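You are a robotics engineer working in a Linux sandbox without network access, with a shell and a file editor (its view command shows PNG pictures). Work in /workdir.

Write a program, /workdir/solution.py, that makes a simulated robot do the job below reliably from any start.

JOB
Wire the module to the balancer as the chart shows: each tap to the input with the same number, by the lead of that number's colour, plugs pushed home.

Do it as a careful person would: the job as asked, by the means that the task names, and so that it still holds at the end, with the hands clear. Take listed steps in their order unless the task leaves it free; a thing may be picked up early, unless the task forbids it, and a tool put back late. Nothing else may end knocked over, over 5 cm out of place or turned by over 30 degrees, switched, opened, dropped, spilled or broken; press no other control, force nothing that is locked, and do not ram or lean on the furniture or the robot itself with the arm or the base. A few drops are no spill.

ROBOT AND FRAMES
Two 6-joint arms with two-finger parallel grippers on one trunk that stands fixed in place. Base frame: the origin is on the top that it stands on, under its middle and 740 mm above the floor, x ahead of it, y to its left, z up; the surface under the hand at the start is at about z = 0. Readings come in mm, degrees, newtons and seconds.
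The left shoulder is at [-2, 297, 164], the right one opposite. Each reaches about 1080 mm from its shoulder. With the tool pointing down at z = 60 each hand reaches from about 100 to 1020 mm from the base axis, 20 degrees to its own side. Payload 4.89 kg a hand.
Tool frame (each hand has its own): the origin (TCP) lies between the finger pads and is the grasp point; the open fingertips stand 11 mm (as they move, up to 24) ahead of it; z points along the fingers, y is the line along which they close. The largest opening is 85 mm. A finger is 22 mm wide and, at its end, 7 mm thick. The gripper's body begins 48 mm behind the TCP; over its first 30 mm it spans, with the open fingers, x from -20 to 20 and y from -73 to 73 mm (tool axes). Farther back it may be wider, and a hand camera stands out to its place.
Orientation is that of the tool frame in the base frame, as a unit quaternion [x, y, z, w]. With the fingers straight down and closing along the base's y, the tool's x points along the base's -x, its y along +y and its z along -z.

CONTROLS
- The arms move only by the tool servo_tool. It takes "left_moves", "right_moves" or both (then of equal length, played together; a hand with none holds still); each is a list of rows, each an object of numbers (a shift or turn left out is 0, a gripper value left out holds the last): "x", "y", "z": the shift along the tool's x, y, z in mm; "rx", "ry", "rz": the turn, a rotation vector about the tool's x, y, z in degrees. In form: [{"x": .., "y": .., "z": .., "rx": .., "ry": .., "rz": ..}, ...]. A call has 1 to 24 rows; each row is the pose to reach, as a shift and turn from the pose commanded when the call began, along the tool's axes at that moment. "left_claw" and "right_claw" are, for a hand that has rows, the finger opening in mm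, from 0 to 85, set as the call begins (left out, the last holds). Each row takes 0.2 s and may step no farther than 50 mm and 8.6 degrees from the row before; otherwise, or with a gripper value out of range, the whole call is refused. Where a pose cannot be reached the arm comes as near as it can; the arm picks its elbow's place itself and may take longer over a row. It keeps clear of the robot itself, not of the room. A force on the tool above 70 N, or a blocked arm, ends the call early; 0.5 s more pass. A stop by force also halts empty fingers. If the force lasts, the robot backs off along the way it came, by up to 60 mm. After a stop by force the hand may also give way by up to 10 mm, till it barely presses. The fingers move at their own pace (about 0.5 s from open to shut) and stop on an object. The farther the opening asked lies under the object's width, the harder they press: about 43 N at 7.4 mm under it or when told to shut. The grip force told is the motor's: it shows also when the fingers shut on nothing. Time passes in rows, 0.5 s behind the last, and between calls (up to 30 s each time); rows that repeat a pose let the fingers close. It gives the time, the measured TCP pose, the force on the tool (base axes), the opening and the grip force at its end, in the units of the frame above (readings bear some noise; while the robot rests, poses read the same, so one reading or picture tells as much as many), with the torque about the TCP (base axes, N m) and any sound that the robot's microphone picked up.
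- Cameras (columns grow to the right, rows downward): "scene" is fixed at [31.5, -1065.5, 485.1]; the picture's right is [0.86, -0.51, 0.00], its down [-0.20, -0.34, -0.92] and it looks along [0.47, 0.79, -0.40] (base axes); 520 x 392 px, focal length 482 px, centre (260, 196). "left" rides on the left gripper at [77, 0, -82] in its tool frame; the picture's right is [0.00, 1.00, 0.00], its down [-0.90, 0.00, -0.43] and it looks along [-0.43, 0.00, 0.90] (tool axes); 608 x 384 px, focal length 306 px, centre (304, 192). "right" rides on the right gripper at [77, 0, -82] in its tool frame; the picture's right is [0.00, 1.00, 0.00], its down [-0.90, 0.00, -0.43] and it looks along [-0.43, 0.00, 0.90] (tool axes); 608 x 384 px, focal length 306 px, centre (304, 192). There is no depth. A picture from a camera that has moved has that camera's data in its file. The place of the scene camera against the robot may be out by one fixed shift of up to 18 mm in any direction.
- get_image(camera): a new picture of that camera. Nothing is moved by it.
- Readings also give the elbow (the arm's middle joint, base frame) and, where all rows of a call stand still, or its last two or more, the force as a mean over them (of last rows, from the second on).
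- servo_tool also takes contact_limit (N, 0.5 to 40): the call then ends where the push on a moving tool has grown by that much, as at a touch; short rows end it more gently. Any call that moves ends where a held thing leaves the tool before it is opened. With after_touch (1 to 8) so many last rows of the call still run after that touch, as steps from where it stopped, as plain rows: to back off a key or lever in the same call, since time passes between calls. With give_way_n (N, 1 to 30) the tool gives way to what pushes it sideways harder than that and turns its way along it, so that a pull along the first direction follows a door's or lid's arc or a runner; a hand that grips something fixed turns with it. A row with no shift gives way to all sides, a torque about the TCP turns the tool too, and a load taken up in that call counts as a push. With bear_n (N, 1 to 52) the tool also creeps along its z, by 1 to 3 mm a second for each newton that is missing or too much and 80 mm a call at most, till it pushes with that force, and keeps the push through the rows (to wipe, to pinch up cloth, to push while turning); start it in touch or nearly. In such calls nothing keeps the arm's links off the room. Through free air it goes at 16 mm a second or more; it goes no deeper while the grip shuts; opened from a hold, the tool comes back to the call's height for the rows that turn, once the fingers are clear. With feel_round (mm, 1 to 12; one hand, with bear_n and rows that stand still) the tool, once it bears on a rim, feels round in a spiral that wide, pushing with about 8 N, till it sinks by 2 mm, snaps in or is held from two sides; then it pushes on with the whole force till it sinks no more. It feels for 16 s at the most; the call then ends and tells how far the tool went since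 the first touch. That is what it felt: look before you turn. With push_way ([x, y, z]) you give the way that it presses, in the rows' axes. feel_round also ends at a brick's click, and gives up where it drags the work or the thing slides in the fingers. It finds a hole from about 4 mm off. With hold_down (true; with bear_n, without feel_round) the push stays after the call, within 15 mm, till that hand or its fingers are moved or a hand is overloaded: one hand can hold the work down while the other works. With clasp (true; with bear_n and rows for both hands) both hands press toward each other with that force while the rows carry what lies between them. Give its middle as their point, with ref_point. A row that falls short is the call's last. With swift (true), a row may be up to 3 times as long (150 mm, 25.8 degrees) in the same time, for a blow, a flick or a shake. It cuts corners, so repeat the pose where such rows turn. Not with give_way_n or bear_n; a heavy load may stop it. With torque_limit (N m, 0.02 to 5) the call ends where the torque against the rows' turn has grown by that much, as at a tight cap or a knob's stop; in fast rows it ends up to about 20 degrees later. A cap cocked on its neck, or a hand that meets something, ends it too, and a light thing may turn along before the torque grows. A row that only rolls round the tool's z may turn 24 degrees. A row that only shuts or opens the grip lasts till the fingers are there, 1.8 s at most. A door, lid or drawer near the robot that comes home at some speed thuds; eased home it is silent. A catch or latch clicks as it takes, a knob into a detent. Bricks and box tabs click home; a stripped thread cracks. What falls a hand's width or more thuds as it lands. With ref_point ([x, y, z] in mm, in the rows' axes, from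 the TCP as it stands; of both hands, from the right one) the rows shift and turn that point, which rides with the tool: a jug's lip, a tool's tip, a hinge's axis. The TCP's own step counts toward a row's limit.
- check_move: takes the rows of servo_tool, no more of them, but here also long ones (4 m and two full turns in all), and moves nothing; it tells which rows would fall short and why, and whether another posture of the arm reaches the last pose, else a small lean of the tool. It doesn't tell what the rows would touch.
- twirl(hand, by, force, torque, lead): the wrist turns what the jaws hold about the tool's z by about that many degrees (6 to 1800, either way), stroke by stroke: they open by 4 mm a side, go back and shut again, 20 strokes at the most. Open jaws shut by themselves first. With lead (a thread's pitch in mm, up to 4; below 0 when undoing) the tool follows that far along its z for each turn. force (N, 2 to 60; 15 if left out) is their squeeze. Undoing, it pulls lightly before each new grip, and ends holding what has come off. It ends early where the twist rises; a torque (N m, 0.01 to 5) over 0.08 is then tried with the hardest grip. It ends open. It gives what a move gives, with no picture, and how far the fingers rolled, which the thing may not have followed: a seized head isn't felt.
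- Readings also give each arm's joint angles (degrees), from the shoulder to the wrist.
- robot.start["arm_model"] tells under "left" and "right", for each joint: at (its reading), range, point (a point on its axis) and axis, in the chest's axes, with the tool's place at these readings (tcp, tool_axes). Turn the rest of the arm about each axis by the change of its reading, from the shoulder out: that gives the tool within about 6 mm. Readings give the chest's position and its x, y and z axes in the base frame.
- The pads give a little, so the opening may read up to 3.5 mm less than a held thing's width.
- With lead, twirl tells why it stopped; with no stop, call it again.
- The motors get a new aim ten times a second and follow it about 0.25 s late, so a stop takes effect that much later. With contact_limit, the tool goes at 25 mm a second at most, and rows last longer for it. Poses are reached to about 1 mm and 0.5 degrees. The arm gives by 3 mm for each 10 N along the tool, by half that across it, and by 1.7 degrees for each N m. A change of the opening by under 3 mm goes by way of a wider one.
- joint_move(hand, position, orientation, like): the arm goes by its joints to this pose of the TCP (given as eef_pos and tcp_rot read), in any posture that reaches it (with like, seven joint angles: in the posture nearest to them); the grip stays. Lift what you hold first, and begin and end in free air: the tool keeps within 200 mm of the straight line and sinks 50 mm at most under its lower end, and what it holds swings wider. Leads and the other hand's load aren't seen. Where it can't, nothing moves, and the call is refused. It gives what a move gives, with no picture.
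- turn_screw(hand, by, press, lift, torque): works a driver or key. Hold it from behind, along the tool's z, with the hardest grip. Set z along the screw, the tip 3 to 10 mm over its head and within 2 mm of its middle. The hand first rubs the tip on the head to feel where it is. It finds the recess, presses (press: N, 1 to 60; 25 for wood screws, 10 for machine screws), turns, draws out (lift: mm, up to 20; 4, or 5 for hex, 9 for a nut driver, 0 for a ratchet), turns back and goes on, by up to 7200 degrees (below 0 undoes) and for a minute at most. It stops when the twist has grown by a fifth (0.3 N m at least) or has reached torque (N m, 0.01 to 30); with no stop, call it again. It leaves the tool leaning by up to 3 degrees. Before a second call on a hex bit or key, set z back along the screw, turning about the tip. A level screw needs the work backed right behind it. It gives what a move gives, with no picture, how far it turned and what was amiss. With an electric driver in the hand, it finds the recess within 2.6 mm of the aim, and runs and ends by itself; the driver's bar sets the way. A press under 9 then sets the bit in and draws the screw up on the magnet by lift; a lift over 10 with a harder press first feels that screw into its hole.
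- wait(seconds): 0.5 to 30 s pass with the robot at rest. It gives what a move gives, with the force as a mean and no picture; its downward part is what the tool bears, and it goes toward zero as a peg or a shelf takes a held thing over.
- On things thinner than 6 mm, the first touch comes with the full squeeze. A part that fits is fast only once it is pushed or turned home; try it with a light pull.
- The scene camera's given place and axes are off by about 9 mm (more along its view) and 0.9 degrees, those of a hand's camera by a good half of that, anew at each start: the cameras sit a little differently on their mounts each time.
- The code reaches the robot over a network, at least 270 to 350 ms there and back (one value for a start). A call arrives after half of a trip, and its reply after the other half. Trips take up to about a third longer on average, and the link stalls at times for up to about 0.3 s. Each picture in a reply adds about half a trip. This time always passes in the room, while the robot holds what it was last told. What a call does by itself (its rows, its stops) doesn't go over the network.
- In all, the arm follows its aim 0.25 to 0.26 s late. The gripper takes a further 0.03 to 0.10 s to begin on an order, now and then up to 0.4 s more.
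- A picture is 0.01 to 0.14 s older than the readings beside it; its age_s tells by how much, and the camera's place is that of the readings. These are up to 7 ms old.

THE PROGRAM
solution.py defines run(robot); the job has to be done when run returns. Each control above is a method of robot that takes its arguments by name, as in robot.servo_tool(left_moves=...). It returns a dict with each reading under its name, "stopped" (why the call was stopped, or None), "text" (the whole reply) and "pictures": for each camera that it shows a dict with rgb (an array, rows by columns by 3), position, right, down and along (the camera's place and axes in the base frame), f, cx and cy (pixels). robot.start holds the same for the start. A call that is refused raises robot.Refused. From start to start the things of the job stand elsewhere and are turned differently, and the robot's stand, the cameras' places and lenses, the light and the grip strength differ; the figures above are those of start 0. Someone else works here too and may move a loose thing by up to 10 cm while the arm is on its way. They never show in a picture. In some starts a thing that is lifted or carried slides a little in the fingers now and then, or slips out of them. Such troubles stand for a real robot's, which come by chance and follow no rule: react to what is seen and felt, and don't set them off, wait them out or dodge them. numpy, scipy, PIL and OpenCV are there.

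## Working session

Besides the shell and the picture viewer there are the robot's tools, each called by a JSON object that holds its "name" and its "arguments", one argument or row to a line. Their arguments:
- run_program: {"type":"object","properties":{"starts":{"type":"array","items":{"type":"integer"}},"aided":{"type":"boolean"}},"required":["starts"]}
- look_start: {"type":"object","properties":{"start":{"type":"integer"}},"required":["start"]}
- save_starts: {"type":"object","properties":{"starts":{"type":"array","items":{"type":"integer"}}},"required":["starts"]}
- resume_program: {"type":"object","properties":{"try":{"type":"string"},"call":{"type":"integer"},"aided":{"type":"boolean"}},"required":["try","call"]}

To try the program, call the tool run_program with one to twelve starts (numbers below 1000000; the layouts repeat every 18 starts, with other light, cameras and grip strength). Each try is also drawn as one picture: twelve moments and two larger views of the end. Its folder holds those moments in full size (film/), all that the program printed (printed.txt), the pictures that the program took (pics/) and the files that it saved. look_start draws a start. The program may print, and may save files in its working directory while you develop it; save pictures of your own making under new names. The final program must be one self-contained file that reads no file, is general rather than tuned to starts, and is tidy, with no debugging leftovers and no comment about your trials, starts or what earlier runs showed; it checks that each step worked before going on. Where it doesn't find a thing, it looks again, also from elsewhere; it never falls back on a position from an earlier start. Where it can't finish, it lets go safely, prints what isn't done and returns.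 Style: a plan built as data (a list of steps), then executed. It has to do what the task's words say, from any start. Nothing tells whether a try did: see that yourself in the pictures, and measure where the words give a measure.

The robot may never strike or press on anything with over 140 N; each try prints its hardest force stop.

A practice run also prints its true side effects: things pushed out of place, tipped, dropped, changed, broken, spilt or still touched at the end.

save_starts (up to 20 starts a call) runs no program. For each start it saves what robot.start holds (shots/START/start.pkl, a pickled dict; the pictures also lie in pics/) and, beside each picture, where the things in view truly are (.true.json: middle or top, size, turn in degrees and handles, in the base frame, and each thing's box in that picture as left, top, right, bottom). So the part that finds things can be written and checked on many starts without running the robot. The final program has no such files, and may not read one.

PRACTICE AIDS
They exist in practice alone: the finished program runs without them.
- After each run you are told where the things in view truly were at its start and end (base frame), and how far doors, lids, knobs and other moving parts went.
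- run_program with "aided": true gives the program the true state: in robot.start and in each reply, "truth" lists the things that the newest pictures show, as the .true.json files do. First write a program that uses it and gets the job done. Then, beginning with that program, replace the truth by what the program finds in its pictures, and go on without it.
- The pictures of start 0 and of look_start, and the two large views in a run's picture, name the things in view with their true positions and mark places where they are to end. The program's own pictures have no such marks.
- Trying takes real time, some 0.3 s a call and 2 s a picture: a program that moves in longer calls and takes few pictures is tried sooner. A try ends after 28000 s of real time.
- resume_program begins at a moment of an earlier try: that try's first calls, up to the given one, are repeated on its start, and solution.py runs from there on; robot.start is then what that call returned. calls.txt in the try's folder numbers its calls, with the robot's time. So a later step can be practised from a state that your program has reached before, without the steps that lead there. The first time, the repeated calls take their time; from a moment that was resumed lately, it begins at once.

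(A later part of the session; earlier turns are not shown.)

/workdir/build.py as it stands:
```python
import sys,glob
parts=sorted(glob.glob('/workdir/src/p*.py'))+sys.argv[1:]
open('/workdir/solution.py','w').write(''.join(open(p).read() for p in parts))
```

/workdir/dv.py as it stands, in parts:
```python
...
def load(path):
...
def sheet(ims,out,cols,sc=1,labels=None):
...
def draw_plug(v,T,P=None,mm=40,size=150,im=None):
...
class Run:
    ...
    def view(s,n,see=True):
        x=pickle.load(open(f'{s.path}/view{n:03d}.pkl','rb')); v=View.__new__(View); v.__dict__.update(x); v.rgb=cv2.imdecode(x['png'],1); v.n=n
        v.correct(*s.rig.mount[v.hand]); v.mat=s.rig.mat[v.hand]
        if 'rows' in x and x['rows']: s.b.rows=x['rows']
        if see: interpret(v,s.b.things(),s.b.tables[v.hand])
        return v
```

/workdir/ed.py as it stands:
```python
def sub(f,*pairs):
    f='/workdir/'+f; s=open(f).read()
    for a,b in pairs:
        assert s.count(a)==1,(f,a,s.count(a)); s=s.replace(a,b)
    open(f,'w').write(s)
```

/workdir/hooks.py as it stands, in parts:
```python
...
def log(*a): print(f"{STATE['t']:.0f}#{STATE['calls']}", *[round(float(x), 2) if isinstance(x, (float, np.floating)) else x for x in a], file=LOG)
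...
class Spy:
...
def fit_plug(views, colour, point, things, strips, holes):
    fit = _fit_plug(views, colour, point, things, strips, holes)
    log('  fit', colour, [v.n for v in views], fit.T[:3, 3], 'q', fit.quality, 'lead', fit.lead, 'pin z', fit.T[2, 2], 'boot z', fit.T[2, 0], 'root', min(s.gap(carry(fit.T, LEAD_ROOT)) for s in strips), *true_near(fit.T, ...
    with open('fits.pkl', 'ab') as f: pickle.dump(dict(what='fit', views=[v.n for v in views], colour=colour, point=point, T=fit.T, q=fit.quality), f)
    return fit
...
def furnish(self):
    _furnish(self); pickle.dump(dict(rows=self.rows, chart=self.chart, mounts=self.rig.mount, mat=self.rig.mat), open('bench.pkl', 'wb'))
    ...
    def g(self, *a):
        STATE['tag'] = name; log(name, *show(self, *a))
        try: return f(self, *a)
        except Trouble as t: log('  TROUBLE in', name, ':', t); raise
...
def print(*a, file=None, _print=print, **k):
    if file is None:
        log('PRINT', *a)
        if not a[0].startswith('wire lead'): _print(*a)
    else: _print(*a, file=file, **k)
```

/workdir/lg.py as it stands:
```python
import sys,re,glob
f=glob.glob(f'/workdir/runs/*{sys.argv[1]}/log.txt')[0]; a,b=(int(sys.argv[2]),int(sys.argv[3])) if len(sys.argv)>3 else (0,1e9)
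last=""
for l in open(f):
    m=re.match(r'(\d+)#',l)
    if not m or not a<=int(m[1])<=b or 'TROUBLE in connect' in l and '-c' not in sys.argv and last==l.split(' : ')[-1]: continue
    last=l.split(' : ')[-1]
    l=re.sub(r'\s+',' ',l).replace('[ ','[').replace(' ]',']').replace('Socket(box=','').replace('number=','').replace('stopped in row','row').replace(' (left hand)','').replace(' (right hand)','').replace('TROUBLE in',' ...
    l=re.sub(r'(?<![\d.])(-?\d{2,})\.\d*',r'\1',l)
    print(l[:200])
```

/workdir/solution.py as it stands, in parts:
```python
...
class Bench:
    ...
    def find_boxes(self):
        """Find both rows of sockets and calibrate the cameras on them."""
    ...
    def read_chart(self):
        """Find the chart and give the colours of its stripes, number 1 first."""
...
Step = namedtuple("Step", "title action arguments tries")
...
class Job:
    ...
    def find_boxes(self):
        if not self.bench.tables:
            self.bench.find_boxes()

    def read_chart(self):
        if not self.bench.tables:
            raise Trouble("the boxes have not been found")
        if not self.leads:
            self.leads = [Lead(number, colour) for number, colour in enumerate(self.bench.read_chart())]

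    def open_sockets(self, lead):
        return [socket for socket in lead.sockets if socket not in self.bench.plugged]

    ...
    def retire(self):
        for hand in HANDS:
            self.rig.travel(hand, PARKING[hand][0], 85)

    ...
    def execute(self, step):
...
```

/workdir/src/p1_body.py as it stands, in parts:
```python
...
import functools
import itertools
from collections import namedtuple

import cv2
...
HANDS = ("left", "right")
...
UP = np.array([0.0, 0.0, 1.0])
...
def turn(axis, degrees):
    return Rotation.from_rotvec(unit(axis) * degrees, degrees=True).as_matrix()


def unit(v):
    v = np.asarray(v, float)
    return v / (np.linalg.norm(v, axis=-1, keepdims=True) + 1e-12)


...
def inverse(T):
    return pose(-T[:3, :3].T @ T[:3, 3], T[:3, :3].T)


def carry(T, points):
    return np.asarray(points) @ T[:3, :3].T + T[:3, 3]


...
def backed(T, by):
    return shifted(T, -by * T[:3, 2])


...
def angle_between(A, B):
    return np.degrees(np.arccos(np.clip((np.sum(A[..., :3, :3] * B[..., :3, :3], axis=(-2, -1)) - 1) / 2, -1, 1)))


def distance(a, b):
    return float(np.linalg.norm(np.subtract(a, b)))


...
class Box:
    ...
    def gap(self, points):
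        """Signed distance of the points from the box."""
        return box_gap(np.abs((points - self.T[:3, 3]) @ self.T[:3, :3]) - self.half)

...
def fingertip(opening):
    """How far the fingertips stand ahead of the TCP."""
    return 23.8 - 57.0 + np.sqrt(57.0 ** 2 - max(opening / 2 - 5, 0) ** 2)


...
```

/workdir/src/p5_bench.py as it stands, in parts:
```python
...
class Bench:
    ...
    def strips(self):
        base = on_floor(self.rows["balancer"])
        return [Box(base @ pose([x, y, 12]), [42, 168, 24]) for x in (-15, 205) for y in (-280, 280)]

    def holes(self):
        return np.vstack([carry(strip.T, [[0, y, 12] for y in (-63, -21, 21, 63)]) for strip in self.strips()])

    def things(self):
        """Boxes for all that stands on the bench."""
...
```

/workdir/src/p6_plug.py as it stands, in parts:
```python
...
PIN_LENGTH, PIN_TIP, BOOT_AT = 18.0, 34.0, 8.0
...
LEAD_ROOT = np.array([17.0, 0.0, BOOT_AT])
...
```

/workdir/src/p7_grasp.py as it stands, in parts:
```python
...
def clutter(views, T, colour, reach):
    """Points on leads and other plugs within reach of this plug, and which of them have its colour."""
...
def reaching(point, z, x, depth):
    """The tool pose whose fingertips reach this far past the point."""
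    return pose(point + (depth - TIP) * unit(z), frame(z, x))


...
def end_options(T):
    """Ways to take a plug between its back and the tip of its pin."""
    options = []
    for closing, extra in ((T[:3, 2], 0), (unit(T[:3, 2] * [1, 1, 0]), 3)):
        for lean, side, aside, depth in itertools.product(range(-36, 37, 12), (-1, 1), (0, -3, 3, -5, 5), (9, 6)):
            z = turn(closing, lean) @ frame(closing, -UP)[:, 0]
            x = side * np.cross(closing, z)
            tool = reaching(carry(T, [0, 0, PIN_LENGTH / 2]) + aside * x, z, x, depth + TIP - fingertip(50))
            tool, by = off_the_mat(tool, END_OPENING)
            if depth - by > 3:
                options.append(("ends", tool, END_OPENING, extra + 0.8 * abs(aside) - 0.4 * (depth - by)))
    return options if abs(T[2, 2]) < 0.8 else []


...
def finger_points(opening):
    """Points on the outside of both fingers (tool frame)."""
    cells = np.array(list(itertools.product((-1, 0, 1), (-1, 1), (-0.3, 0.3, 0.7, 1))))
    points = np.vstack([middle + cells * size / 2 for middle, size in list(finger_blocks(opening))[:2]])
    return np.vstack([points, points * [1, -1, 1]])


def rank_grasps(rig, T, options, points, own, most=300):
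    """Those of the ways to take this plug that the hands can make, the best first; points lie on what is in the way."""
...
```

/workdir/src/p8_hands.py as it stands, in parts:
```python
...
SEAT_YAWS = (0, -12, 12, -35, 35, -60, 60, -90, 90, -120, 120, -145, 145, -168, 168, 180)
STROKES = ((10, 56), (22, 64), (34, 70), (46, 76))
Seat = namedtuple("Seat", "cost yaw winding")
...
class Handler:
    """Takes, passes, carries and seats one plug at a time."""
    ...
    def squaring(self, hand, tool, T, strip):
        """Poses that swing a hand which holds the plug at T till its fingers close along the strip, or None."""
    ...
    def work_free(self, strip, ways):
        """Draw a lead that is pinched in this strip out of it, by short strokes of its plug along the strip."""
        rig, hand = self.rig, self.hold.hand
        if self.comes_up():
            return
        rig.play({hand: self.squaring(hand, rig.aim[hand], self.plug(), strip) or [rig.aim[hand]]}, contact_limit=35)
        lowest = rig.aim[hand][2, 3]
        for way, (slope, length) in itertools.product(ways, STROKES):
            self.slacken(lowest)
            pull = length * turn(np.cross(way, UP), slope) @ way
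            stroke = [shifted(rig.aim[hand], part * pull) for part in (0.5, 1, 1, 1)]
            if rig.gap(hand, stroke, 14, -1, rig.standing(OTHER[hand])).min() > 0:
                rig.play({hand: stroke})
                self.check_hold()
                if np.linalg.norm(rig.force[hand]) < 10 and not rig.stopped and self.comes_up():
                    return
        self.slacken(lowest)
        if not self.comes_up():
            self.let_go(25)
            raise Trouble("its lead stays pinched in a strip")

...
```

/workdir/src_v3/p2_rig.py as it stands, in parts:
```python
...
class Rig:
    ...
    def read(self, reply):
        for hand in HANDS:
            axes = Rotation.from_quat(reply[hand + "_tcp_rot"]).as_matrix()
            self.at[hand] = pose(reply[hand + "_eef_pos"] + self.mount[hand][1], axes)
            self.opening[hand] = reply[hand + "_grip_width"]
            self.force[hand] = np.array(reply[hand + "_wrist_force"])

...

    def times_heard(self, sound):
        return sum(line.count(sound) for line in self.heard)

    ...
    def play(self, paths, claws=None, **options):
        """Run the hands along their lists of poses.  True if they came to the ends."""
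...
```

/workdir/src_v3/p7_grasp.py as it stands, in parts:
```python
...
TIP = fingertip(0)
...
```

```bash
cd /workdir && cat src/p3*.py src/p4*.py; ls runs | tail -50
```

```text
# ---------------------------------------------------------------- pictures

MAT_PAINT = np.array([0.80, 1.0, 1.155])
CAMERA_IN_TOOL = pose([77, 0, -82], frame([-0.43, 0, 0.90], np.array([0.0, 1.0, 0.0])))


class View:
    """A picture of a hand camera, with the camera's pose as told and as corrected."""

    def __init__(self, hand, picture, rig):
        self.hand, self.rgb, self.f = hand, np.asarray(picture["rgb"]), picture["f"]
        self.middle = np.array([picture["cx"], picture["cy"]]) - 0.5
        axes = np.column_stack([picture["right"], picture["down"], picture["along"]])
        self.told = pose(picture["position"], Rotation.from_matrix(axes).as_matrix())
        self.tools = {h: (rig.at[h], rig.opening[h]) for h in HANDS}
        self.mat = rig.mat.get(hand, np.median(self.rgb[:240:4, ::4], axis=(0, 1)))
        self.correct(*rig.mount[hand])

    def correct(self, mount, shift):
        self.T = self.told @ mount
        self.move(shift)

    def move(self, by):
        self.T = shifted(self.T, by)
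        self.eye = self.T[:3, 3]

    def depth(self, points):
        return (points - self.eye) @ self.T[:3, 2]

    def project(self, points):
        local = (points - self.eye) @ self.T[:3, :3]
        return local[..., :2] / np.maximum(local[..., 2:], 1.0) * self.f + self.middle

    def rays(self, pixels):
        flat = (np.asarray(pixels) - self.middle) / self.f
        return unit(np.concatenate([flat, np.ones_like(flat[..., :1])], axis=-1) @ self.T[:3, :3].T)

    def on_level(self, pixels, z):
        rays = self.rays(pixels)
        return self.eye + rays * (z - self.eye[2]) / np.minimum(rays[..., 2:], -1e-3)

    @staticmethod
    def sample(image, pixels):
        columns, rows = (np.clip(pixels[..., k] + 0.5, 0, image.shape[1 - k] - 1).astype(np.intp) for k in (0, 1))
        return image[rows, columns]

    def sees(self, points, slack=2.0):
        """Which points are in the picture and not behind anything known."""
        pixels, depth = self.project(points), self.depth(points)
        return self.inside(pixels) & (depth > 20) & (depth < self.sample(self.known_depth, pixels) + slack)

    def inside(self, pixels, border=0):
        size = np.array(self.rgb.shape[1::-1])
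        return np.all((pixels >= border) & (pixels <= size - 1 - border), axis=-1)


def looking(eye, lean=0.0, yaw=0.0):
    """The tool pose that puts the camera at the eye; at lean 0 the camera looks straight down."""
    axes = turn(UP, yaw) @ turn([0, 1, 0], 25.5 - lean) @ DOWN
    return pose(eye - axes @ CAMERA_IN_TOOL[:3, 3], axes)


# ---------------------------------------------------------------- sockets

PITCH, RING = 31.0, 14.0
SOCKET_TOP = {"module": 100.0, "balancer": 55.0}


def socket_places(row, top):
    """The eight sockets of a row (x, y, yaw); number 1 is at the left end."""
    along = np.array([-np.sin(row[2]), np.cos(row[2]), 0])
    return np.array([row[0], row[1], top]) + np.outer(3.5 - np.arange(8), along) * PITCH


def find_rings(view):
    """Middles and diameters, in pixels, of the gold rings in a picture."""
    image = (view.rgb * (MAT_PAINT / view.mat)).astype(np.float32)
    gold = cv2.GaussianBlur(image[..., 0] - 0.7 * image[..., 2], (0, 0), 0.6)
    mask = (cv2.morphologyEx(gold, cv2.MORPH_TOPHAT, np.ones((55, 55), np.uint8)) > 0.3).astype(np.uint8)
    rings = []
    for contour in cv2.findContours(mask, cv2.RETR_EXTERNAL, cv2.CHAIN_APPROX_NONE)[0]:
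        left, top, width, height = cv2.boundingRect(contour)
        if not 14 <= len(contour) <= 190 or not view.inside(np.array([[left, top], [left + width, top + height]]), 5).all():
            continue
        _, (short, long), _ = cv2.fitEllipse(contour)
        if not short > 0.5 * long or abs(cv2.contourArea(contour) / (np.pi * short * long / 4) - 1) > 0.08:
            continue
        window = np.s_[top - 4:top + height + 4, left - 4:left + width + 4]
        fill = cv2.drawContours(np.zeros_like(mask[window]), [contour - [left - 4, top - 4]], -1, 1, -1)
        near, far = (cv2.dilate(fill, np.ones((k, k), np.uint8)) for k in (5, 7))
        ground, level = np.median(gold[window][far > near]), np.median(gold[window][(fill & mask[window]) > 0])
        weight = np.clip(((gold[window] - ground) / max(level - ground, 0.1) - 0.2) / 0.6, 0, 1) * near
        weight[cv2.erode(fill, np.ones((3, 3), np.uint8)) > 0] = 1
        m = cv2.moments(weight.astype(np.float32))
        middle = np.array([m["m10"], m["m01"]]) / m["m00"]
        red = image[window][..., 0]
        if view.sample(red, middle) < 0.9 * np.percentile(red[fill > 0], 75):
            rings.append((*(middle + [left - 4, top - 4]), np.sqrt(4 * m["m00"] / np.pi)))
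    return np.array(rings).reshape(-1, 3)


def rings_on_level(view, top):
    """Where the rings of a picture lie if they are at this height; only those whose size fits."""
    rings = find_rings(view)
    places = view.on_level(rings[:, :2], top)
    slant = np.abs(view.rays(rings[:, :2])[:, 2]) * np.linalg.norm(places - view.eye, axis=1) / view.depth(places)
    size = rings[:, 2] * view.depth(places) / view.f / np.sqrt(slant)
    keep = np.abs(size / RING - 1) < 0.25
    return rings[keep, :2], places[keep]


def find_row(views, name, tolerance=6.0):
    """The row of eight sockets of the module or the balancer as (x, y, yaw), or None unless both ends are seen."""
    top = SOCKET_TOP[name]
    spots = []
    for view in views:
        pixels, places = rings_on_level(view, top)
        beside = view.project(places + [0, PITCH / 2, 0])
        keep = view.inside(beside)
        colour = (view.sample(view.rgb, beside[keep]) + 1.0) / view.mat
        teal = colour[:, 0] / colour[:, 1] < 1.12
        spots += list(places[keep][teal == (name == "balancer"), :2])
    spots, best = np.array(spots), (5.0, None)
    for a, b in itertools.permutations(spots, 2):
        length = distance(a, b)
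        if abs(length / (7 * PITCH) - 1) < 0.05 and a[1] - b[1] > 0.6 * length:
            row = np.append((a + b) / 2, np.arctan2(b[0] - a[0], a[1] - b[1]))
            between_ends = a + np.outer(np.arange(8) / 7, b - a)
            misses = np.linalg.norm(between_ends[:, None] - spots, axis=2).min(axis=1)
            score = np.maximum(1 - (misses / tolerance) ** 2, 0).sum()
            if score > best[0]:
                best = (score, row)
    return best[1]


def small_pose(values):
    return pose(values[:3], Rotation.from_rotvec(values[3:6], degrees=True).as_matrix())


def calibrate(views, rows):
    """Fit the camera mounts, the arms' shifts and both rows to the rings seen.  Gives them and the misfit in pixels."""
    values = np.concatenate([np.zeros(15)] + [rows[name] for name in SOCKET_TOP])
    doubt = np.array([6, 6, 8, 0.7, 0.7, 0.7] * 2 + [2, 2, 2]) * 4
    rings = [find_rings(view)[:, :2] for view in views]

    def unpack(values):
        mounts = {hand: (small_pose(values[6 * k:]), values[12:15] * SIDE[hand]) for k, hand in enumerate(HANDS)}
        return mounts, dict(zip(SOCKET_TOP, values[15:].reshape(2, 3)))

    def expected(values):
        mounts, rows = unpack(values)
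        places = np.vstack([socket_places(row, SOCKET_TOP[name]) for name, row in rows.items()])
        for view in views:
            view.correct(*mounts[view.hand])
        return [view.project(places) for view in views], [view.f / view.depth(places) for view in views]

    for reach in (14.0, 6.0, 2.0):
        pairs = []
        for seen, pixels, scale in zip(rings, *expected(values)):
            apart = np.linalg.norm(seen[:, None] - pixels, axis=2) / scale
            near = apart.min(axis=1) < reach
            pairs.append((seen[near], apart.argmin(axis=1)[near]))

        def misfit(values):
            errors = [(pixels[index] - seen).ravel() for (seen, index), pixels in zip(pairs, expected(values)[0])]
            return np.concatenate(errors + [values[:15] / doubt])

        fit = least_squares(misfit, values, loss="soft_l1", f_scale=0.4, x_scale="jac", ftol=1e-4)
        values = fit.x
    expected(values)
    counts = [sum(len(seen) for view, (seen, _) in zip(views, pairs) if view.hand == hand) for hand in HANDS]
    return (*unpack(values), np.sqrt(np.mean(fit.fun[:-15] ** 2)) if min(counts) >= 24 else np.inf)


# ---------------------------------------------------------------- colours

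PAINTS = {"black": (0.32, 0.32, 0.34), "brown": (0.80, 0.50, 0.34), "red": (1.36, 0.28, 0.28),
          "orange": (1.80, 0.90, 0.36), "yellow": (1.82, 1.54, 0.38), "green": (0.36, 1.00, 0.55),
          "blue": (0.36, 0.62, 1.27), "white": (1.62, 1.62, 1.62), "gold": (1.36, 1.10, 0.48)}
PAINT_INDEX = {name: k for k, name in enumerate(PAINTS)}
COLOURS = tuple(PAINTS)[:8]
BACKDROP = len(PAINTS)


def paint_table(mat):
    """For a camera that shows the mat in this colour: how likely each paint is to show as each RGB value."""
    random, count = np.random.default_rng(0), 60000
    tables = []
    for paint in PAINTS.values():
        shade, gloss = random.triangular(0.3, 0.85, 1.7, (count, 1)), random.exponential(0.13, (count, 1))
        cover = np.minimum(random.uniform(0.5, 2.5, (count, 1)), 1)
        blend = cover * (np.multiply(paint, shade) + gloss) + (1 - cover) * MAT_PAINT * random.normal(0.95, 0.15, (count, 1))
        rgb = blend * mat / MAT_PAINT * random.normal(1, 0.025, (count, 3))
        cells = np.ravel_multi_index(np.clip(rgb, 0, 255).astype(int).T >> 2, (64,) * 3)
        counts = np.bincount(cells, minlength=64 ** 3).reshape((64,) * 3).astype(np.float32)
        tables.append(ndimage.gaussian_filter(counts, 1.0).ravel() / (count * 64))
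    return np.minimum(np.stack(tables, axis=1), 6e-5)


def paint_likelihoods(table, rgb):
    cells = (rgb >> 2).astype(np.int32)
    return table[(cells[..., 0] * 64 + cells[..., 1]) * 64 + cells[..., 2]]


def surface_likelihood(rgb, usual, seen, reach, evenness):
    """How likely a plain surface is to show as each pixel, whether lit like its surroundings or in shadow."""
    along = rgb @ unit(usual).astype(np.float32)
    spread = 2.2 + 0.009 * along
    off = np.maximum(dots(rgb, rgb) - along ** 2, 0) / spread ** 2
    length = np.linalg.norm(usual) + 1
    plain = (seen & (off < 12) & (along > 0.5 * length)).astype(np.float32)
    local = (cv2.blur(along * plain, (reach, reach)) + 0.02 * length) / (cv2.blur(plain, (reach, reach)) + 0.02)
    light = along / local
    share = np.exp(-0.5 * ((light - 1) / evenness) ** 2) / (2.5 * evenness) + np.clip(4 * light - 1.5, 0, 1) * (light < 1)
    return (1 + off / 8) ** -5 / (2 * np.pi * spread ** 2) * share / local


def robot_solids(view):
    """Boxes for the parts of the robot that the camera may see."""
    solids = []
    for hand, (T, opening) in view.tools.items():
        blocks = list(finger_blocks(opening))[:3 if hand == view.hand else 4]
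        blocks += [(middle * [1, -1, 1], size) for middle, size in blocks]
        solids += [Box(T @ pose(middle), size, ("black",)) for middle, size in blocks]
        links = zip(solve_arm(hand, T)[2][0], LINK_RADII)
        solids += [Box(pose(middle), [1.7 * radius] * 3, COLOURS) for middle, radius in links
                   if distance(middle, view.eye) > 2.5 * radius]
        if hand != view.hand:
            solids.append(Box(T @ pose([25, 0, -105]), [160, 60, 50], ("black", "white")))
    return solids


def render(view, solids):
    """At half size: each pixel's depth, and the face seen there as 3 * solid + axis, or -1 for the mat."""
    rows, columns = np.array(view.rgb.shape[:2]) // 2
    pixels = np.dstack(np.meshgrid(np.arange(columns), np.arange(rows))) * 2 + 0.5
    rays = view.rays(pixels)
    rays /= (rays @ view.T[:3, 2])[..., None]
    depth, faces = np.full((rows, columns), np.inf, np.float32), np.full((rows, columns), -1, np.int16)
    for k, solid in enumerate(solids):
        corners = solid.corners()
        if view.depth(corners).max() > 1:
            low, high = (np.clip(f(view.project(corners), axis=0) / 2 + pad, 0, [columns, rows]).astype(int)
                         for f, pad in ((np.min, -4), (np.max, 5)))
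            window = np.s_[low[1]:high[1], low[0]:high[0]]
            reach, axis = solid.hit(view.eye, rays[window], 0.7)
            nearer = reach < depth[window]
            depth[window][nearer], faces[window][nearer] = reach[nearer], 3 * k + axis[nearer]
    return depth, faces


def interpret(view, solids, table):
    """Give the view its depth of known things and, for each pixel, the shares of the paints and of the backdrop."""
    solids = list(solids) + robot_solids(view)
    depth, faces = (cv2.resize(image, view.rgb.shape[1::-1], interpolation=cv2.INTER_NEAREST)
                    for image in render(view, solids))
    rgb = cv2.GaussianBlur(view.rgb, (0, 0), 0.6)
    paints = paint_likelihoods(table, rgb)
    rgb = rgb.astype(np.float32)
    on_mat = faces < 0
    mat = np.median(rgb[on_mat][::7], axis=0) if on_mat.mean() > 0.3 else view.mat
    backdrop = surface_likelihood(rgb, mat, on_mat, 61, 0.14)
    for face, window in enumerate(ndimage.find_objects(faces + 1)):
        if window is not None:
            seen = faces[window] == face
            reach = int(np.clip(36 * view.f / np.median(depth[window][seen]), 9, 99)) | 1
            plain = surface_likelihood(rgb[window], np.median(rgb[window][seen], axis=0), seen, reach, 0.055)
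            alike = paints[window][..., [PAINT_INDEX[name] for name in solids[face // 3].paints]].sum(axis=2)
            backdrop[window][seen] = (0.3 * backdrop[window] + 0.8 * alike + plain)[seen]
    shares = np.dstack([paints, backdrop])
    view.shares = (255 * shares / (shares.sum(axis=2, keepdims=True) + 2e-8)).astype(np.uint8)
    view.known_depth = depth


def evidence(view, paint):
    """For each pixel, from 1 if it shows this paint to -1 if it shows the backdrop; near 0 where it cannot be told."""
    own, backdrop = (view.shares[..., k] / np.float32(255) for k in (PAINT_INDEX[paint], BACKDROP))
    value = own - backdrop - 0.3 * (1 - own - backdrop)
    return np.where(np.isfinite(view.known_depth) & (own > 0.03), np.maximum(value, np.float32(-0.1)), value)
017_start5
017_start9
018_start1
018_start19
018_start21
018_start27
018_start3
018_start9
019_start1
019_start19
019_start20
019_start21
019_start27
019_start3
019_start9
020_start1
020_start19
020_start21
020_start23
020_start27
020_start3
020_start37
020_start39
020_start41
020_start45
020_start5
020_start9
021_start1
021_start19
021_start2
021_start20
021_start21
021_start27
021_start3
021_start9
022_start1
022_start19
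022_start2
022_start21
022_start27
022_start3
022_start9
023_start1
023_start19
023_start2
023_start21
023_start27
023_start3
023_start5
023_start9
```

```bash
cd /workdir && python3 build.py && cat lib.py && cat > t30.py <<'E'
import sys
from dv import *
ims=[];lab=[]
for name in sys.argv[1:]:
    r=Run(name); H=Handler(r.rig,r.b); done=[]
    for f in r.fits:
        if f['what']!='fit' or any(distance(f['T'][:3,3],p)<15 for p in done): continue
        strip=min(r.b.strips(),key=lambda s:s.gap(f['T'][:3,3]))
        if strip.gap(f['T'][:3,3])>20 or np.linalg.norm(r.b.holes()+UP*16-f['T'][:3,3],axis=1).min()<5: continue
        done.append(f['T'][:3,3])
        V=[r.view(n) for n in f['views']]; fit=fit_plug(V,f['colour'],f['point'],r.b.things(),r.b.strips(),r.b.holes()); T=fit.T
        L=inverse(strip.T)@T; points,own=clutter(V,T,f['colour'],60)
        print(name,f['colour'],'q %.2f lead %.2f'%fit[1:],'local',L[:3,3],'pin',L[:3,2],'boot',L[:3,0],'root %.1f'%strip.gap(carry(T,LEAD_ROOT)),'was',round(angle_between(T,f['T'])))
        for o in (side_options,end_options):
            G=rank_grasps(r.rig,T,o(T),points,own); S=[g for g in G if H.squaring(g.hand,g.T,T,strip)] if o is side_options else G
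            print('   ',o.__name__,len(o(T)),len(G),len(S),*( [S[0].hand,round(S[0].merit,1),'y',strip.T[:3,:3].T@S[0].T[:3,1],'z',S[0].T[:3,2],'tipz %.1f'%carry(S[0].T,[0,0,TIP])[2]] if S else []))
        for v in V[:3]: ims.append(draw_plug(v,T,size=170)); lab.append(name[2:]+f['colour'])
sheet(ims,'v/a.png',9,1,lab)
E
python3 t30.py 017_start1 017_start2 017_start3 017_start5 017_start9 015_start8 015_start12 2>&1 | cut -c1-220; ls runs | grep 017
```

```text
import glob as _g
for _p in sorted(_g.glob('/workdir/src/p*.py')): exec(compile(open(_p).read(),_p,'exec'))
017_start1 green q 0.91 lead 0.07 local [-34.49   5.53   3.17] pin [ 0.15  0.89 -0.42] boot [ 0.96 -0.04  0.27] root -4.1 was 1
    side_options 480 0 0
    end_options 140 0 0
017_start2 yellow q 0.79 lead 0.03 local [-31.98   9.49  -2.06] pin [ 0.15 -0.98  0.1 ] boot [0.93 0.17 0.34] root -6.0 was 82
    side_options 480 0 0
    end_options 232 0 0
017_start3 white q 0.88 lead 0.03 local [-30.26 -47.26  -2.28] pin [-0.05  0.99  0.1 ] boot [0.9  0.   0.43] root -5.7 was 89
    side_options 480 0 0
    end_options 232 34 34 right -10.7 y [ 0.05 -0.99 -0.1 ] z [-0.01  0.1  -0.99] tipz -0.7
017_start3 yellow q 0.59 lead 0.04 local [-34.24  31.18  -0.71] pin [-0.34 -0.9   0.29] boot [ 0.93 -0.27  0.24] root 0.1 was 1
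    side_options 480 0 0
    end_options 168 0 0
017_start3 yellow q 0.77 lead 0.10 local [-37.51  13.24   0.18] pin [ 0.76 -0.56 -0.34] boot [0.64 0.71 0.27] root -0.5 was 0
    side_options 480 0 0
    end_options 124 0 0
017_start5 white q 0.73 lead 0.03 local [-32.03 -32.66  -1.03] pin [-0.18 -0.98  0.09] boot [ 0.96 -0.16  0.22] root -3.9 was 91
    side_options 480 0 0
    end_options 264 0 0
017_start9 blue q 0.93 lead 0.03 local [ 30.05 -45.55  -0.67] pin [ 0.03 -1.   -0.09] boot [-0.95 -0.06  0.3 ] root -6.9 was 78
    side_options 480 0 0
    end_options 232 22 22 right -17.1 y [-0.03  1.    0.09] z [-0.21  0.08 -0.97] tipz 1.2
015_start8 brown q 0.81 lead 0.06 local [-37.16  56.04  -1.3 ] pin [-0.49 -0.85  0.2 ] boot [ 0.79 -0.33  0.52] root 6.7 was 0
    side_options 480 0 0
    end_options 224 0 0
015_start8 black q 0.68 lead 0.04 local [35.7  38.18  8.31] pin [-0.13 -0.94 -0.32] boot [-0.99  0.15 -0.04] root -3.1 was 1
    side_options 480 0 0
    end_options 224 38 38 left 1.1 y [0.13 0.94 0.32] z [ 0.04  0.32 -0.95] tipz 7.3
015_start8 blue q 0.92 lead 0.10 local [-32.53 -92.43  -5.59] pin [-1.   -0.03  0.01] boot [-0.03  1.   -0.03] root 20.0 was 0
    side_options 480 104 74 right 14.5 y [ 0.03 -1.    0.  ] z [ 0.  0. -1.] tipz 0.5
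    end_options 168 24 24 right 2.2 y [ 1.    0.03 -0.01] z [-0.01 -0.   -1.  ] tipz -4.0
015_start12 orange q 0.52 lead 0.02 local [-28.38 -55.71  -6.37] pin [-0.02 -1.    0.02] boot [-1.    0.02 -0.09] root 24.5 was 0
    side_options 480 0 0
    end_options 136 0 0
015_start12 black q 0.86 lead 0.09 local [-28.83   8.85  -6.  ] pin [-0.01  1.    0.03] boot [-1.   -0.01 -0.04] root 24.9 was 1
    side_options 480 0 0
    end_options 136 0 0
015_start12 green q 0.90 lead 0.01 local [-32.24  79.36   3.07] pin [ 0.4   0.92 -0.05] boot [-0.2   0.14  0.97] root 14.4 was 0
    side_options 480 0 0
    end_options 280 24 24 right -9.9 y [-0.4  -0.92  0.05] z [-0.55  0.2  -0.81] tipz 4.8
015_start12 green q 0.81 lead 0.09 local [-32.63  70.31  16.1 ] pin [0.11 0.91 0.39] boot [ 0.96 -0.   -0.27] root 2.6 was 1
    side_options 480 60 0
    end_options 280 148 148 right -7.6 y [-0.11 -0.91 -0.39] z [ 0.05  0.39 -0.92] tipz 20.0
015_start12 white q 0.87 lead 0.10 local [-30.5   17.81  -6.48] pin [0.15 0.99 0.01] boot [-0.99  0.15 -0.03] root 25.1 was 0
    side_options 480 0 0
    end_options 144 0 0
017_start1
017_start2
017_start21
017_start23
017_start3
017_start37
017_start38
017_start45
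017_start5
017_start9
```

```bash
cd /workdir && cat > t31.py <<'E'
import sys
from dv import *
out=[]
for name in ['017_start1','017_start37','017_start2','017_start38','017_start3','017_start21','017_start5','017_start23','017_start9','017_start45','015_start8','015_start12']:
    r=Run(name); done=[]
    for f in r.fits:
        if f['what']!='fit' or f['colour'] in done: continue
        strip=min(r.b.strips(),key=lambda s:s.gap(f['T'][:3,3]))
        if strip.gap(f['T'][:3,3])>20 or np.linalg.norm(r.b.holes()+UP*16-f['T'][:3,3],axis=1).min()<5: continue
        if name=='015_start8' and f['colour']!='black' or name=='015_start12' and f['colour']!='green': continue
        done.append(f['colour'])
        V=[r.view(n) for n in f['views']]; fit=fit_plug(V,f['colour'],f['point'],r.b.things(),r.b.strips(),r.b.holes()); T=fit.T
        out.append((name,f['colour'],T,*clutter(V,T,f['colour'],60),dict(r.b.rows),f['views']))
        L=inverse(strip.T)@T; print(name,f['colour'],'q %.2f lead %.2f'%fit[1:],'local',L[:3,3],'pin',L[:3,2],'boot',L[:3,0],'root %.1f'%strip.gap(carry(T,LEAD_ROOT)))
pickle.dump(out,open('snags.pkl','wb'))
E
python3 t31.py; cat > t32.py <<'E'
from dv import *
for name,colour,T,points,own,rows,ns in pickle.load(open('snags.pkl','rb')):
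    r=Run(name); r.b.rows=rows; r.b.furnish(); rig=r.rig
    c=dict(slant=0,mat=0,room=0,arm=0,ok=0); things=[s for s in rig.solids if s.gap(T[:3,3])<200]; best=-99; ba=-99
    for kind,tool,opening,cost in end_options(T):
        fingers=carry(tool,finger_points(opening)); room=min(t.gap(fingers).min() for t in things); best=max(best,room)
        if -tool[2,2]<np.cos(np.radians(52)): c['slant']+=1
        elif fingers[:,2].min()<0.6: c['mat']+=1
        elif room<0.8: c['room']+=1
        else:
            a=max(rig.gap(h,[backed(tool,b) for b in (0,25,60)],58,-1).min() for h in HANDS); ba=max(ba,a); c['ok' if a>0 else 'arm']+=1
    print(name,colour,c,round(best,1),round(ba,1))
E
python3 t32.py
```

```text
017_start1 green q 0.91 lead 0.07 local [-34.49   5.53   3.17] pin [ 0.15  0.89 -0.42] boot [ 0.96 -0.04  0.27] root -4.1
017_start37 green q 0.90 lead 0.07 local [-34.59   5.91   2.96] pin [ 0.15  0.89 -0.43] boot [ 0.97 -0.05  0.24] root -4.1
017_start2 yellow q 0.79 lead 0.03 local [-31.98   9.49  -2.06] pin [ 0.15 -0.98  0.1 ] boot [0.93 0.17 0.34] root -6.0
017_start38 yellow q 0.76 lead 0.02 local [-32.52   9.48  -1.87] pin [ 0.15 -0.98  0.1 ] boot [0.94 0.17 0.28] root -5.8
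017_start3 white q 0.88 lead 0.03 local [-30.26 -47.26  -2.28] pin [-0.05  0.99  0.1 ] boot [0.9  0.   0.43] root -5.7
017_start3 yellow q 0.59 lead 0.04 local [-34.24  31.18  -0.71] pin [-0.34 -0.9   0.29] boot [ 0.93 -0.27  0.24] root 0.1
017_start21 white q 0.87 lead 0.03 local [-30.5  -47.39  -2.38] pin [-0.05  0.99  0.1 ] boot [0.93 0.01 0.37] root -5.9
017_start21 yellow q 0.60 lead 0.04 local [-34.48  31.03  -1.04] pin [-0.33 -0.89  0.31] boot [ 0.94 -0.29  0.16] root 0.1
017_start5 white q 0.73 lead 0.03 local [-32.03 -32.66  -1.03] pin [-0.18 -0.98  0.09] boot [ 0.96 -0.16  0.22] root -3.9
017_start23 white q 0.75 lead 0.03 local [-32.38 -32.65  -1.17] pin [-0.18 -0.98  0.11] boot [ 0.96 -0.15  0.24] root -3.4
017_start9 blue q 0.93 lead 0.03 local [ 30.05 -45.55  -0.67] pin [ 0.03 -1.   -0.09] boot [-0.95 -0.06  0.3 ] root -6.9
017_start45 blue q 0.89 lead 0.05 local [ 29.86 -45.68   0.19] pin [ 0.02 -1.   -0.09] boot [-0.96 -0.04  0.29] root -7.2
015_start8 black q 0.68 lead 0.04 local [35.7  38.18  8.31] pin [-0.13 -0.94 -0.32] boot [-0.99  0.15 -0.04] root -3.1
015_start12 green q 0.90 lead 0.01 local [-32.24  79.36   3.07] pin [ 0.4   0.92 -0.05] boot [-0.2   0.14  0.97] root 14.4
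017_start1 green {'slant': 0, 'mat': 0, 'room': 140, 'arm': 0, 'ok': 0} 0.5 -99
017_start37 green {'slant': 0, 'mat': 0, 'room': 132, 'arm': 0, 'ok': 0} 0.3 -99
017_start2 yellow {'slant': 0, 'mat': 0, 'room': 232, 'arm': 0, 'ok': 0} -1.6 -99
017_start38 yellow {'slant': 0, 'mat': 0, 'room': 232, 'arm': 0, 'ok': 0} -1.3 -99
017_start3 white {'slant': 0, 'mat': 0, 'room': 214, 'arm': 0, 'ok': 18} 1.9 2.9
017_start3 yellow {'slant': 0, 'mat': 0, 'room': 168, 'arm': 0, 'ok': 0} -1.9 -99
017_start21 white {'slant': 0, 'mat': 0, 'room': 210, 'arm': 0, 'ok': 22} 2.1 3.1
017_start21 yellow {'slant': 0, 'mat': 0, 'room': 160, 'arm': 0, 'ok': 0} -1.5 -99
017_start5 white {'slant': 0, 'mat': 0, 'room': 264, 'arm': 0, 'ok': 0} 0.4 -99
017_start23 white {'slant': 0, 'mat': 0, 'room': 248, 'arm': 0, 'ok': 0} 0.7 -99
017_start9 blue {'slant': 0, 'mat': 0, 'room': 210, 'arm': 0, 'ok': 22} 2.2 3.1
017_start45 blue {'slant': 0, 'mat': 0, 'room': 216, 'arm': 0, 'ok': 24} 2.4 3.3
015_start8 black {'slant': 0, 'mat': 0, 'room': 200, 'arm': 2, 'ok': 22} 2.6 3.9
015_start12 green {'slant': 0, 'mat': 0, 'room': 116, 'arm': 150, 'ok': 14} 5.5 2.1
```

```bash
cd /workdir && python3 - <<'E'
from ed import sub
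sub('src/p7_grasp.py',('''    for closing, extra in ((T[:3, 2], 0), (unit(T[:3, 2] * [1, 1, 0]), 3)):
        for lean, side, aside, depth in itertools.product(range(-36, 37, 12), (-1, 1), (0, -3, 3, -5, 5), (9, 6)):
''','''    for (way, extra), yaw in itertools.product(((T[:3, 2], 0), (T[:3, 2] * [1, 1, 0], 3)), (0, -7, 7)):
        closing = turn(UP, yaw) @ unit(way)
        for lean, side, aside, depth in itertools.product(range(-36, 37, 12), (-1, 1), (0, -3, 3, -5, 5, -7, 7), (9, 6)):
'''),("extra + 0.8 * abs(aside) - 0.4 * (depth - by)))","extra + 0.2 * abs(yaw) + 0.8 * abs(aside) - 0.4 * (depth - by)))"))
E
cat > t33.py <<'E'
from dv import *
import time
for name,colour,T,points,own,rows,ns in pickle.load(open('snags.pkl','rb')):
    r=Run(name); r.b.rows=rows; r.b.furnish(); rig=r.rig; t=time.time()
    strip=min(r.b.strips(),key=lambda s:s.gap(T[:3,3]))
    G=rank_grasps(rig,T,end_options(T),points,own)
    if G:
        g=G[0]; c=carry(inverse(g.T)@T,[[0,0,34],[0,0,-16]])
        print(name,colour,len(G),g.hand,round(g.merit,1),'y',g.T[:3,1],'z',g.T[:3,2],'tip',c[0],'back',c[1],'room %.1f'%strip.gap(carry(g.T,finger_points(58))).min(),'%.1fs'%(time.time()-t))
    else: print(name,colour,'none')
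E
python3 t33.py; python3 t32.py
```

```text
017_start1 green 100 right -14.2 y [0.17 0.99 0.  ] z [ 0.  0. -1.] tip [-7.   22.68 21.69] back [ -7.   -22.68   0.66] room 2.1 0.5s
017_start37 green 99 right -13.9 y [0.17 0.99 0.  ] z [ 0.  0. -1.] tip [-7.   22.55 21.97] back [ -7.   -22.55   0.38] room 2.3 0.5s
017_start2 yellow 14 left -4.8 y [-0.03  1.   -0.1 ] z [-0.21 -0.1  -0.97] tip [ -9.96 -24.82  12.02] back [-4.04 24.82 13.32] room 3.0 0.4s
017_start38 yellow 18 left -2.9 y [ 0.03 -0.99  0.1 ] z [ 0.  -0.1 -1. ] tip [10.03 24.82 11.77] back [  3.97 -24.82  11.8 ] room 5.0 0.4s
017_start3 white 146 right -10.7 y [ 0.05 -0.99 -0.1 ] z [-0.01  0.1  -0.99] tip [  5.   -25.    12.42] back [ 5.   25.   12.42] room 1.9 0.6s
017_start3 yellow 49 right -13.9 y [ 0.23  0.93 -0.29] z [-0.07 -0.28 -0.96] tip [ -4.08 -24.83  15.6 ] back [-9.92 24.83 15.71] room 2.9 0.4s
017_start21 white 160 right -10.4 y [-0.05  1.    0.  ] z [-0.41 -0.02 -0.91] tip [-5.96 24.87 11.85] back [ -8.04 -24.87  16.5 ] room 0.8 0.5s
017_start21 yellow 55 left -24.4 y [0.23 0.97 0.  ] z [ 0.  0. -1.] tip [ -2.1  -23.61   6.5 ] back [-7.9  23.61 21.85] room 2.5 0.4s
017_start5 white 58 left -14.2 y [-0.06 -1.   -0.  ] z [ 0.  0. -1.] tip [-0.03 24.72 11.98] back [  6.03 -24.72  16.37] room 2.5 0.6s
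017_start23 white 64 left -13.8 y [-0.06 -1.   -0.  ] z [ 0.  0. -1.] tip [-0.03 24.67 11.5 ] back [  6.03 -24.67  16.86] room 2.8 0.6s
017_start9 blue 84 right -14.3 y [0.09 0.99 0.09] z [ 0.01  0.09 -1.  ] tip [  3.97 -24.82  14.19] back [10.03 24.82 14.16] room 2.7 0.5s
017_start45 blue 80 right -10.2 y [-0.02  1.    0.09] z [-0.    0.09 -1.  ] tip [  5.   -25.    11.24] back [ 5.   25.   11.24] room 2.4 0.4s
015_start8 black 274 left 3.4 y [0.02 0.95 0.32] z [ 0.01  0.32 -0.95] tip [  2.88 -24.83  13.24] back [-2.88 24.83 13.12] room 1.8 0.6s
015_start12 green 54 right -8.2 y [-0.51 -0.86  0.05] z [-0.37  0.17 -0.91] tip [ -2.78 -24.81  12.42] back [ 2.78 24.81  9.93] room 8.1 1.0s
017_start1 green {'slant': 0, 'mat': 0, 'room': 486, 'arm': 3, 'ok': 75} 6.4 7.4
017_start37 green {'slant': 0, 'mat': 0, 'room': 466, 'arm': 1, 'ok': 73} 6.5 7.5
017_start2 yellow {'slant': 0, 'mat': 0, 'room': 896, 'arm': 50, 'ok': 14} 4.6 4.4
017_start38 yellow {'slant': 0, 'mat': 0, 'room': 888, 'arm': 54, 'ok': 18} 5.0 4.6
017_start3 white {'slant': 0, 'mat': 0, 'room': 870, 'arm': 4, 'ok': 86} 3.9 4.9
017_start3 yellow {'slant': 0, 'mat': 0, 'room': 704, 'arm': 7, 'ok': 33} 4.0 5.5
017_start21 white {'slant': 0, 'mat': 0, 'room': 868, 'arm': 0, 'ok': 92} 4.1 5.1
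017_start21 yellow {'slant': 0, 'mat': 0, 'room': 624, 'arm': 11, 'ok': 37} 4.4 5.9
017_start5 white {'slant': 0, 'mat': 0, 'room': 920, 'arm': 80, 'ok': 56} 6.5 7.5
017_start23 white {'slant': 0, 'mat': 0, 'room': 874, 'arm': 72, 'ok': 62} 6.8 7.8
017_start9 blue {'slant': 0, 'mat': 0, 'room': 876, 'arm': 0, 'ok': 84} 4.2 5.1
017_start45 blue {'slant': 0, 'mat': 0, 'room': 904, 'arm': 0, 'ok': 80} 4.4 5.3
015_start8 black {'slant': 0, 'mat': 0, 'room': 766, 'arm': 20, 'ok': 174} 8.9 9.8
015_start12 green {'slant': 0, 'mat': 0, 'room': 594, 'arm': 486, 'ok': 96} 8.6 7.5
```

```bash
cd /workdir && python3 - <<'E'
from ed import sub
sub('src/p7_grasp.py',('''            tool = reaching(carry(T, [0, 0, PIN_LENGTH / 2]) + aside * x, z, x, depth + TIP - fingertip(50))
''','''            middle = carry(T, UP * PIN_LENGTH / 2) + (aside + 25 * x @ T[:3, 2]) * x
            tool = reaching(middle, z, x, depth + TIP - fingertip(50))
'''),("extra + 0.2 * abs(yaw) + 0.8 * abs(aside) - 0.4 * (depth - by)))","extra + 0.3 * abs(yaw) + 0.12 * aside ** 2 - 0.4 * (depth - by)))"),
("(0, -3, 3, -5, 5, -7, 7), (9, 6))","(0, -3, 3, -5, 5, -7, 7, -8.5, 8.5), (9, 6))"))
E
python3 t33.py; python3 lg.py 019_start1 | head -30; python3 lg.py 019_start20 | head -20
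```

```text
017_start1 green 131 right -14.5 y [0.17 0.99 0.  ] z [ 0.  0. -1.] tip [-7.   22.68 21.69] back [ -7.   -22.68   0.66] room 2.1 0.5s
017_start37 green 135 right -14.2 y [0.17 0.99 0.  ] z [ 0.  0. -1.] tip [-7.   22.55 21.97] back [ -7.   -22.55   0.38] room 2.3 0.5s
017_start2 yellow 12 left -4.3 y [ 0.15 -0.98  0.1 ] z [ 0.01 -0.09 -1.  ] tip [ 8.5  25.   11.96] back [  8.5  -25.    11.96] room 1.8 0.6s
017_start38 yellow 16 left -3.8 y [ 0.15 -0.98  0.1 ] z [ 0.01 -0.09 -1.  ] tip [ 8.5  25.   11.79] back [  8.5  -25.    11.79] room 2.1 0.7s
017_start3 white 310 right -9.4 y [0.07 0.99 0.1 ] z [ 0.01  0.1  -0.99] tip [-3.   24.82 12.4 ] back [ -9.06 -24.82  12.44] room 2.3 0.8s
017_start3 yellow 196 right -10.8 y [0.24 0.97 0.  ] z [-0.2   0.05 -0.98] tip [ -3.   -23.75   4.71] back [-11.71  23.75  17.64] room 3.2 0.5s
017_start21 white 325 right -7.7 y [0.07 0.99 0.1 ] z [-0.4   0.12 -0.91] tip [-5.   24.82 14.53] back [-10.55 -24.82  12.1 ] room 1.2 0.8s
017_start21 yellow 215 right -16.0 y [ 0.23  0.97 -0.  ] z [-0.57  0.13 -0.81] tip [ -5.   -23.61   6.67] back [-18.72  23.61  15.68] room 3.6 0.6s
017_start5 white 138 left -12.5 y [-0.06 -1.   -0.  ] z [ 0.  0. -1.] tip [-0.   24.72 11.98] back [  6.07 -24.72  16.37] room 2.6 0.8s
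017_start23 white 146 left -12.0 y [-0.06 -1.   -0.  ] z [ 0.  0. -1.] tip [-0.   24.67 11.5 ] back [  6.06 -24.67  16.86] room 2.9 0.9s
017_start9 blue 198 right -8.1 y [0.09 0.99 0.09] z [ 0.21  0.07 -0.97] tip [  7.   -24.82  14.82] back [12.93 24.82 13.53] room 3.8 0.8s
017_start45 blue 200 right -8.0 y [0.1  0.99 0.09] z [ 0.01  0.09 -1.  ] tip [  5.   -24.82  14.19] back [11.07 24.82 14.16] room 3.0 0.7s
015_start8 black 399 left 2.1 y [0.13 0.94 0.32] z [ 0.04  0.32 -0.95] tip [  5.   -25.    13.18] back [ 5.   25.   13.18] room 2.1 1.0s
015_start12 green 63 right -9.7 y [-0.51 -0.86  0.05] z [-0.53  0.26 -0.81] tip [ -0.   -24.81  12.97] back [ 4.91 24.81  9.38] room 7.5 1.4s
44#29 study [393 -326 17] 
55#35 fit green [14, 15, 16] [395 -323 15] q 0.88 lead 0.05 pin z -0.42 boot z 0.27 
55#35 WAY (body,) [395 -323 15] boot [403 -317 13] [1. -0. 0.3] v 14 
66#40 . r [389 -314 29] F [-1.0, -6.6, -0.4] w 13 row 1: the force on the tool passed its limit at 70 N (the readings are from after the stop) 
66#40 grasp body right -13 y [0.2 1. 0.] z [0. 0. -1.] True width 13 [-1. -6.6 -0.4] 
69#43 . r [388 -316 29] F [-1.4, -2.1, 0.0] w 13 row 1: the held thing left the tool 
69#44 pull [0. 0. 1.] 9 3 peak [0.3 -7.9 -4.9] moved [-0.5 -1.8 0.3] w 13 v 18 
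86#59 pull [0. -1. 0.1] 3 5 10 15 19 24 32 37 42 47 51 57 61 67 peak [7.4 66 -1.] moved [-0.3 -23 5.9] w 13 v 19 
114#84 pull dither 62/-0 62/1 66/0 62/1 61/1 65/2 64/2 63/1 69/2 63/1 60/1 66/2 64/2 66/2 67/1 61/1 58/1 66/3 64/2 67/2 68/1 61/0 62/2 61/2 w 13 v 20 
116#85 . r [383 -331 39] F [-2.4, 26, 3.7] w 13 row 2: the force on the tool passed its limit at 83 N (the readings are from after the stop) 
116#85 pull stroke 8 from 61 stopped row 2: the force on the tool passed its limit at 83 N (the readings are from after the stop); the commanded pose is now the measured one [-2.4 26 3.7] w 13 [382 -3
118#86 . r [381 -335 40] F [1.4, 27, 2.7] w 13 row 4: the force on the tool passed its limit at 93 N (the readings are from after the stop) 
118#86 pull stroke 16 from 26 stopped row 4: the force on the tool passed its limit at 93 N (the readings are from after the stop); the commanded pose is now the measured one [1.4 27 2.7] w 13 [380 -3
120#87 . r [380 -339 41] F [2.7, 27, 0.2] w 13 row 3: the force on the tool passed its limit at 78 N (the readings are from after the stop) 
120#87 pull stroke 26 from 28 stopped row 3: the force on the tool passed its limit at 78 N (the readings are from after the stop); the commanded pose is now the measured one [2.7 27 0.2] w 13 [379 -3
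120#88 pull v 21 
125#90 . r [379 -329 40] F [-5.8, 2.8, 0.8] w 57 heard: thud 
126#91 study [395 -323 15] 
136#98 fit green [22, 23, 24] [397 -333 30] q 0.8 lead 0.05 pin z -0.89 boot z -0.3 
52#34 study [540 -458 7.] 
61#40 fit yellow [16, 17, 18] [542 -467 5.8] q 0.75 lead 0.05 pin z 0.03 boot z 0.04 
61#40 WAY free plug [542 -467 5.8] 
61#40 take lead right merit -5.72 open 19 slant 0.0  
77#46 grasp right 2.6 1.0 17 
96#49 . r [441 -348 169] F [-3.4, -2.2, -1.9] w 2.6 row 8: LIMIT 
96#50 pull taut 293 [0.8 0.4 0.5] v 19 
108#61 pull [0.7 0.4 0.5] 11 16 22 26 34 38 43 50 55 61 peak [-43 -31 -28] moved [10 5.9 3.9] w 2.6 v 20 
111#62 . r [450 -343 169] F [-15, -11, -10] w 2.6 row 2: the force on the tool passed its limit at 84 N (the readings are from after the stop) 
111#62 pull stroke 8 from 60 stopped row 2: the force on the tool passed its limit at 84 N (the readings are from after the stop); the commanded pose is now the measured one [-15 -11 -10] w 2.6 [449 -
112#63 . r [453 -340 167] F [-17, -12, -10] w 2.6 row 3: the force on the tool passed its limit at 89 N (the readings are from after the stop) 
112#63 pull stroke 16 from 22 stopped row 3: the force on the tool passed its limit at 89 N (the readings are from after the stop); the commanded pose is now the measured one [-17 -12 -10] w 2.6 [453 
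114#64 . r [456 -339 164] F [-17, -12, -10] w 2.6 row 3: the force on the tool passed its limit at 102 N (the readings are from after the stop) 
114#64 pull stroke 24 from 23 stopped row 3: the force on the tool passed its limit at 102 N (the readings are from after the stop); the commanded pose is now the measured one [-17 -12 -10] w 2.6 [456
115#65 . r [459 -337 162] F [-19, -13, -10] w 2.6 row 3: the force on the tool passed its limit at 106 N (the readings are from after the stop) 
115#65 pull stroke 32 from 23 stopped row 3: the force on the tool passed its limit at 106 N (the readings are from after the stop); the commanded pose is now the measured one [-19 -13 -10] w 2.6 [459
115#66 pull v 21 
115#66 give_up 
121#69 study [228 -470 10] 
132#76 fit yellow [22, 23, 24] [229 -469 12] q 0.79 lead 0.01 pin z -0.14 boot z 0.97 
```

```bash
cd /workdir && python3 - <<'E'
from ed import sub
sub('src/p1_body.py',("import itertools\n","import itertools\nimport re\n"))
sub('src/p2_rig.py',('''    def times_heard(self, sound):''','''    def peak_force(self):
        """The force at which the last move was stopped for pulling or pushing too hard, or 0."""
        return max(map(float, re.findall(r"limit at (\\d+)", self.stopped or "")), default=0.0)

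    def times_heard(self, sound):'''))
sub('src/p8_hands.py',("STROKES = ((10, 56), (22, 64), (34, 70), (46, 76))","STROKES, HARDEST_PULL = ((10, 52), (22, 60), (34, 68), (46, 74)), 108.0"),
("        lowest = rig.aim[hand][2, 3]\n","        lowest, scale = rig.aim[hand][2, 3], 1.0\n"),
("pull = length * turn(","pull = scale * length * turn("),
("""                rig.play({hand: stroke})
""","""                rig.play({hand: stroke})
                scale *= HARDEST_PULL / max(rig.peak_force(), HARDEST_PULL)
"""))
E
cat > e10.py <<'E'

import os
LIMIT = 800
KNOWN = {1:[('green',(393,-326,17))], 2:[('yellow',(228,-470,10))], 3:[('white',(449,-328,10)),('yellow',(225,-250,12))], 5:[('white',(177,-262,12))], 8:[('black',(515,317,20))], 9:[('blue',(509,-425,13))], 12:[('green',(447,-1,15))]}
_ways = Job.ways_along
def ways_along(self, lead, strip, point):
    w = _ways(self, lead, strip, point); log('  ways', w, 'local', carry(inverse(strip.T), point))
    return w or [strip.T[:3, 1] * np.sign(carry(inverse(strip.T), point)[1]) * (-1) ** lead.tugs]
Job.ways_along = ways_along
def _run(robot):
    job = Job(robot); start = int(re.search(r'start_?(\d+)', os.getcwd())[1])
    job.find_boxes(); job.read_chart()
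    for colour, p in KNOWN[start % 18]:
        n = [l.colour for l in job.leads].index(colour); job.leads[n].hints = [np.array(p, float)]
        job.execute(Step('wire lead', Job.wire, (n + 1, True), 5))
        log('RESULT', colour, job.open_sockets(job.leads[n]))
    job.execute(Step('wire lead press', Job.check, (), 2)); job.retire()
E
python3 build.py hooks.py e10.py && python3 -c "import ast;ast.parse(open('solution.py').read())"
```

```text
(no output)
```

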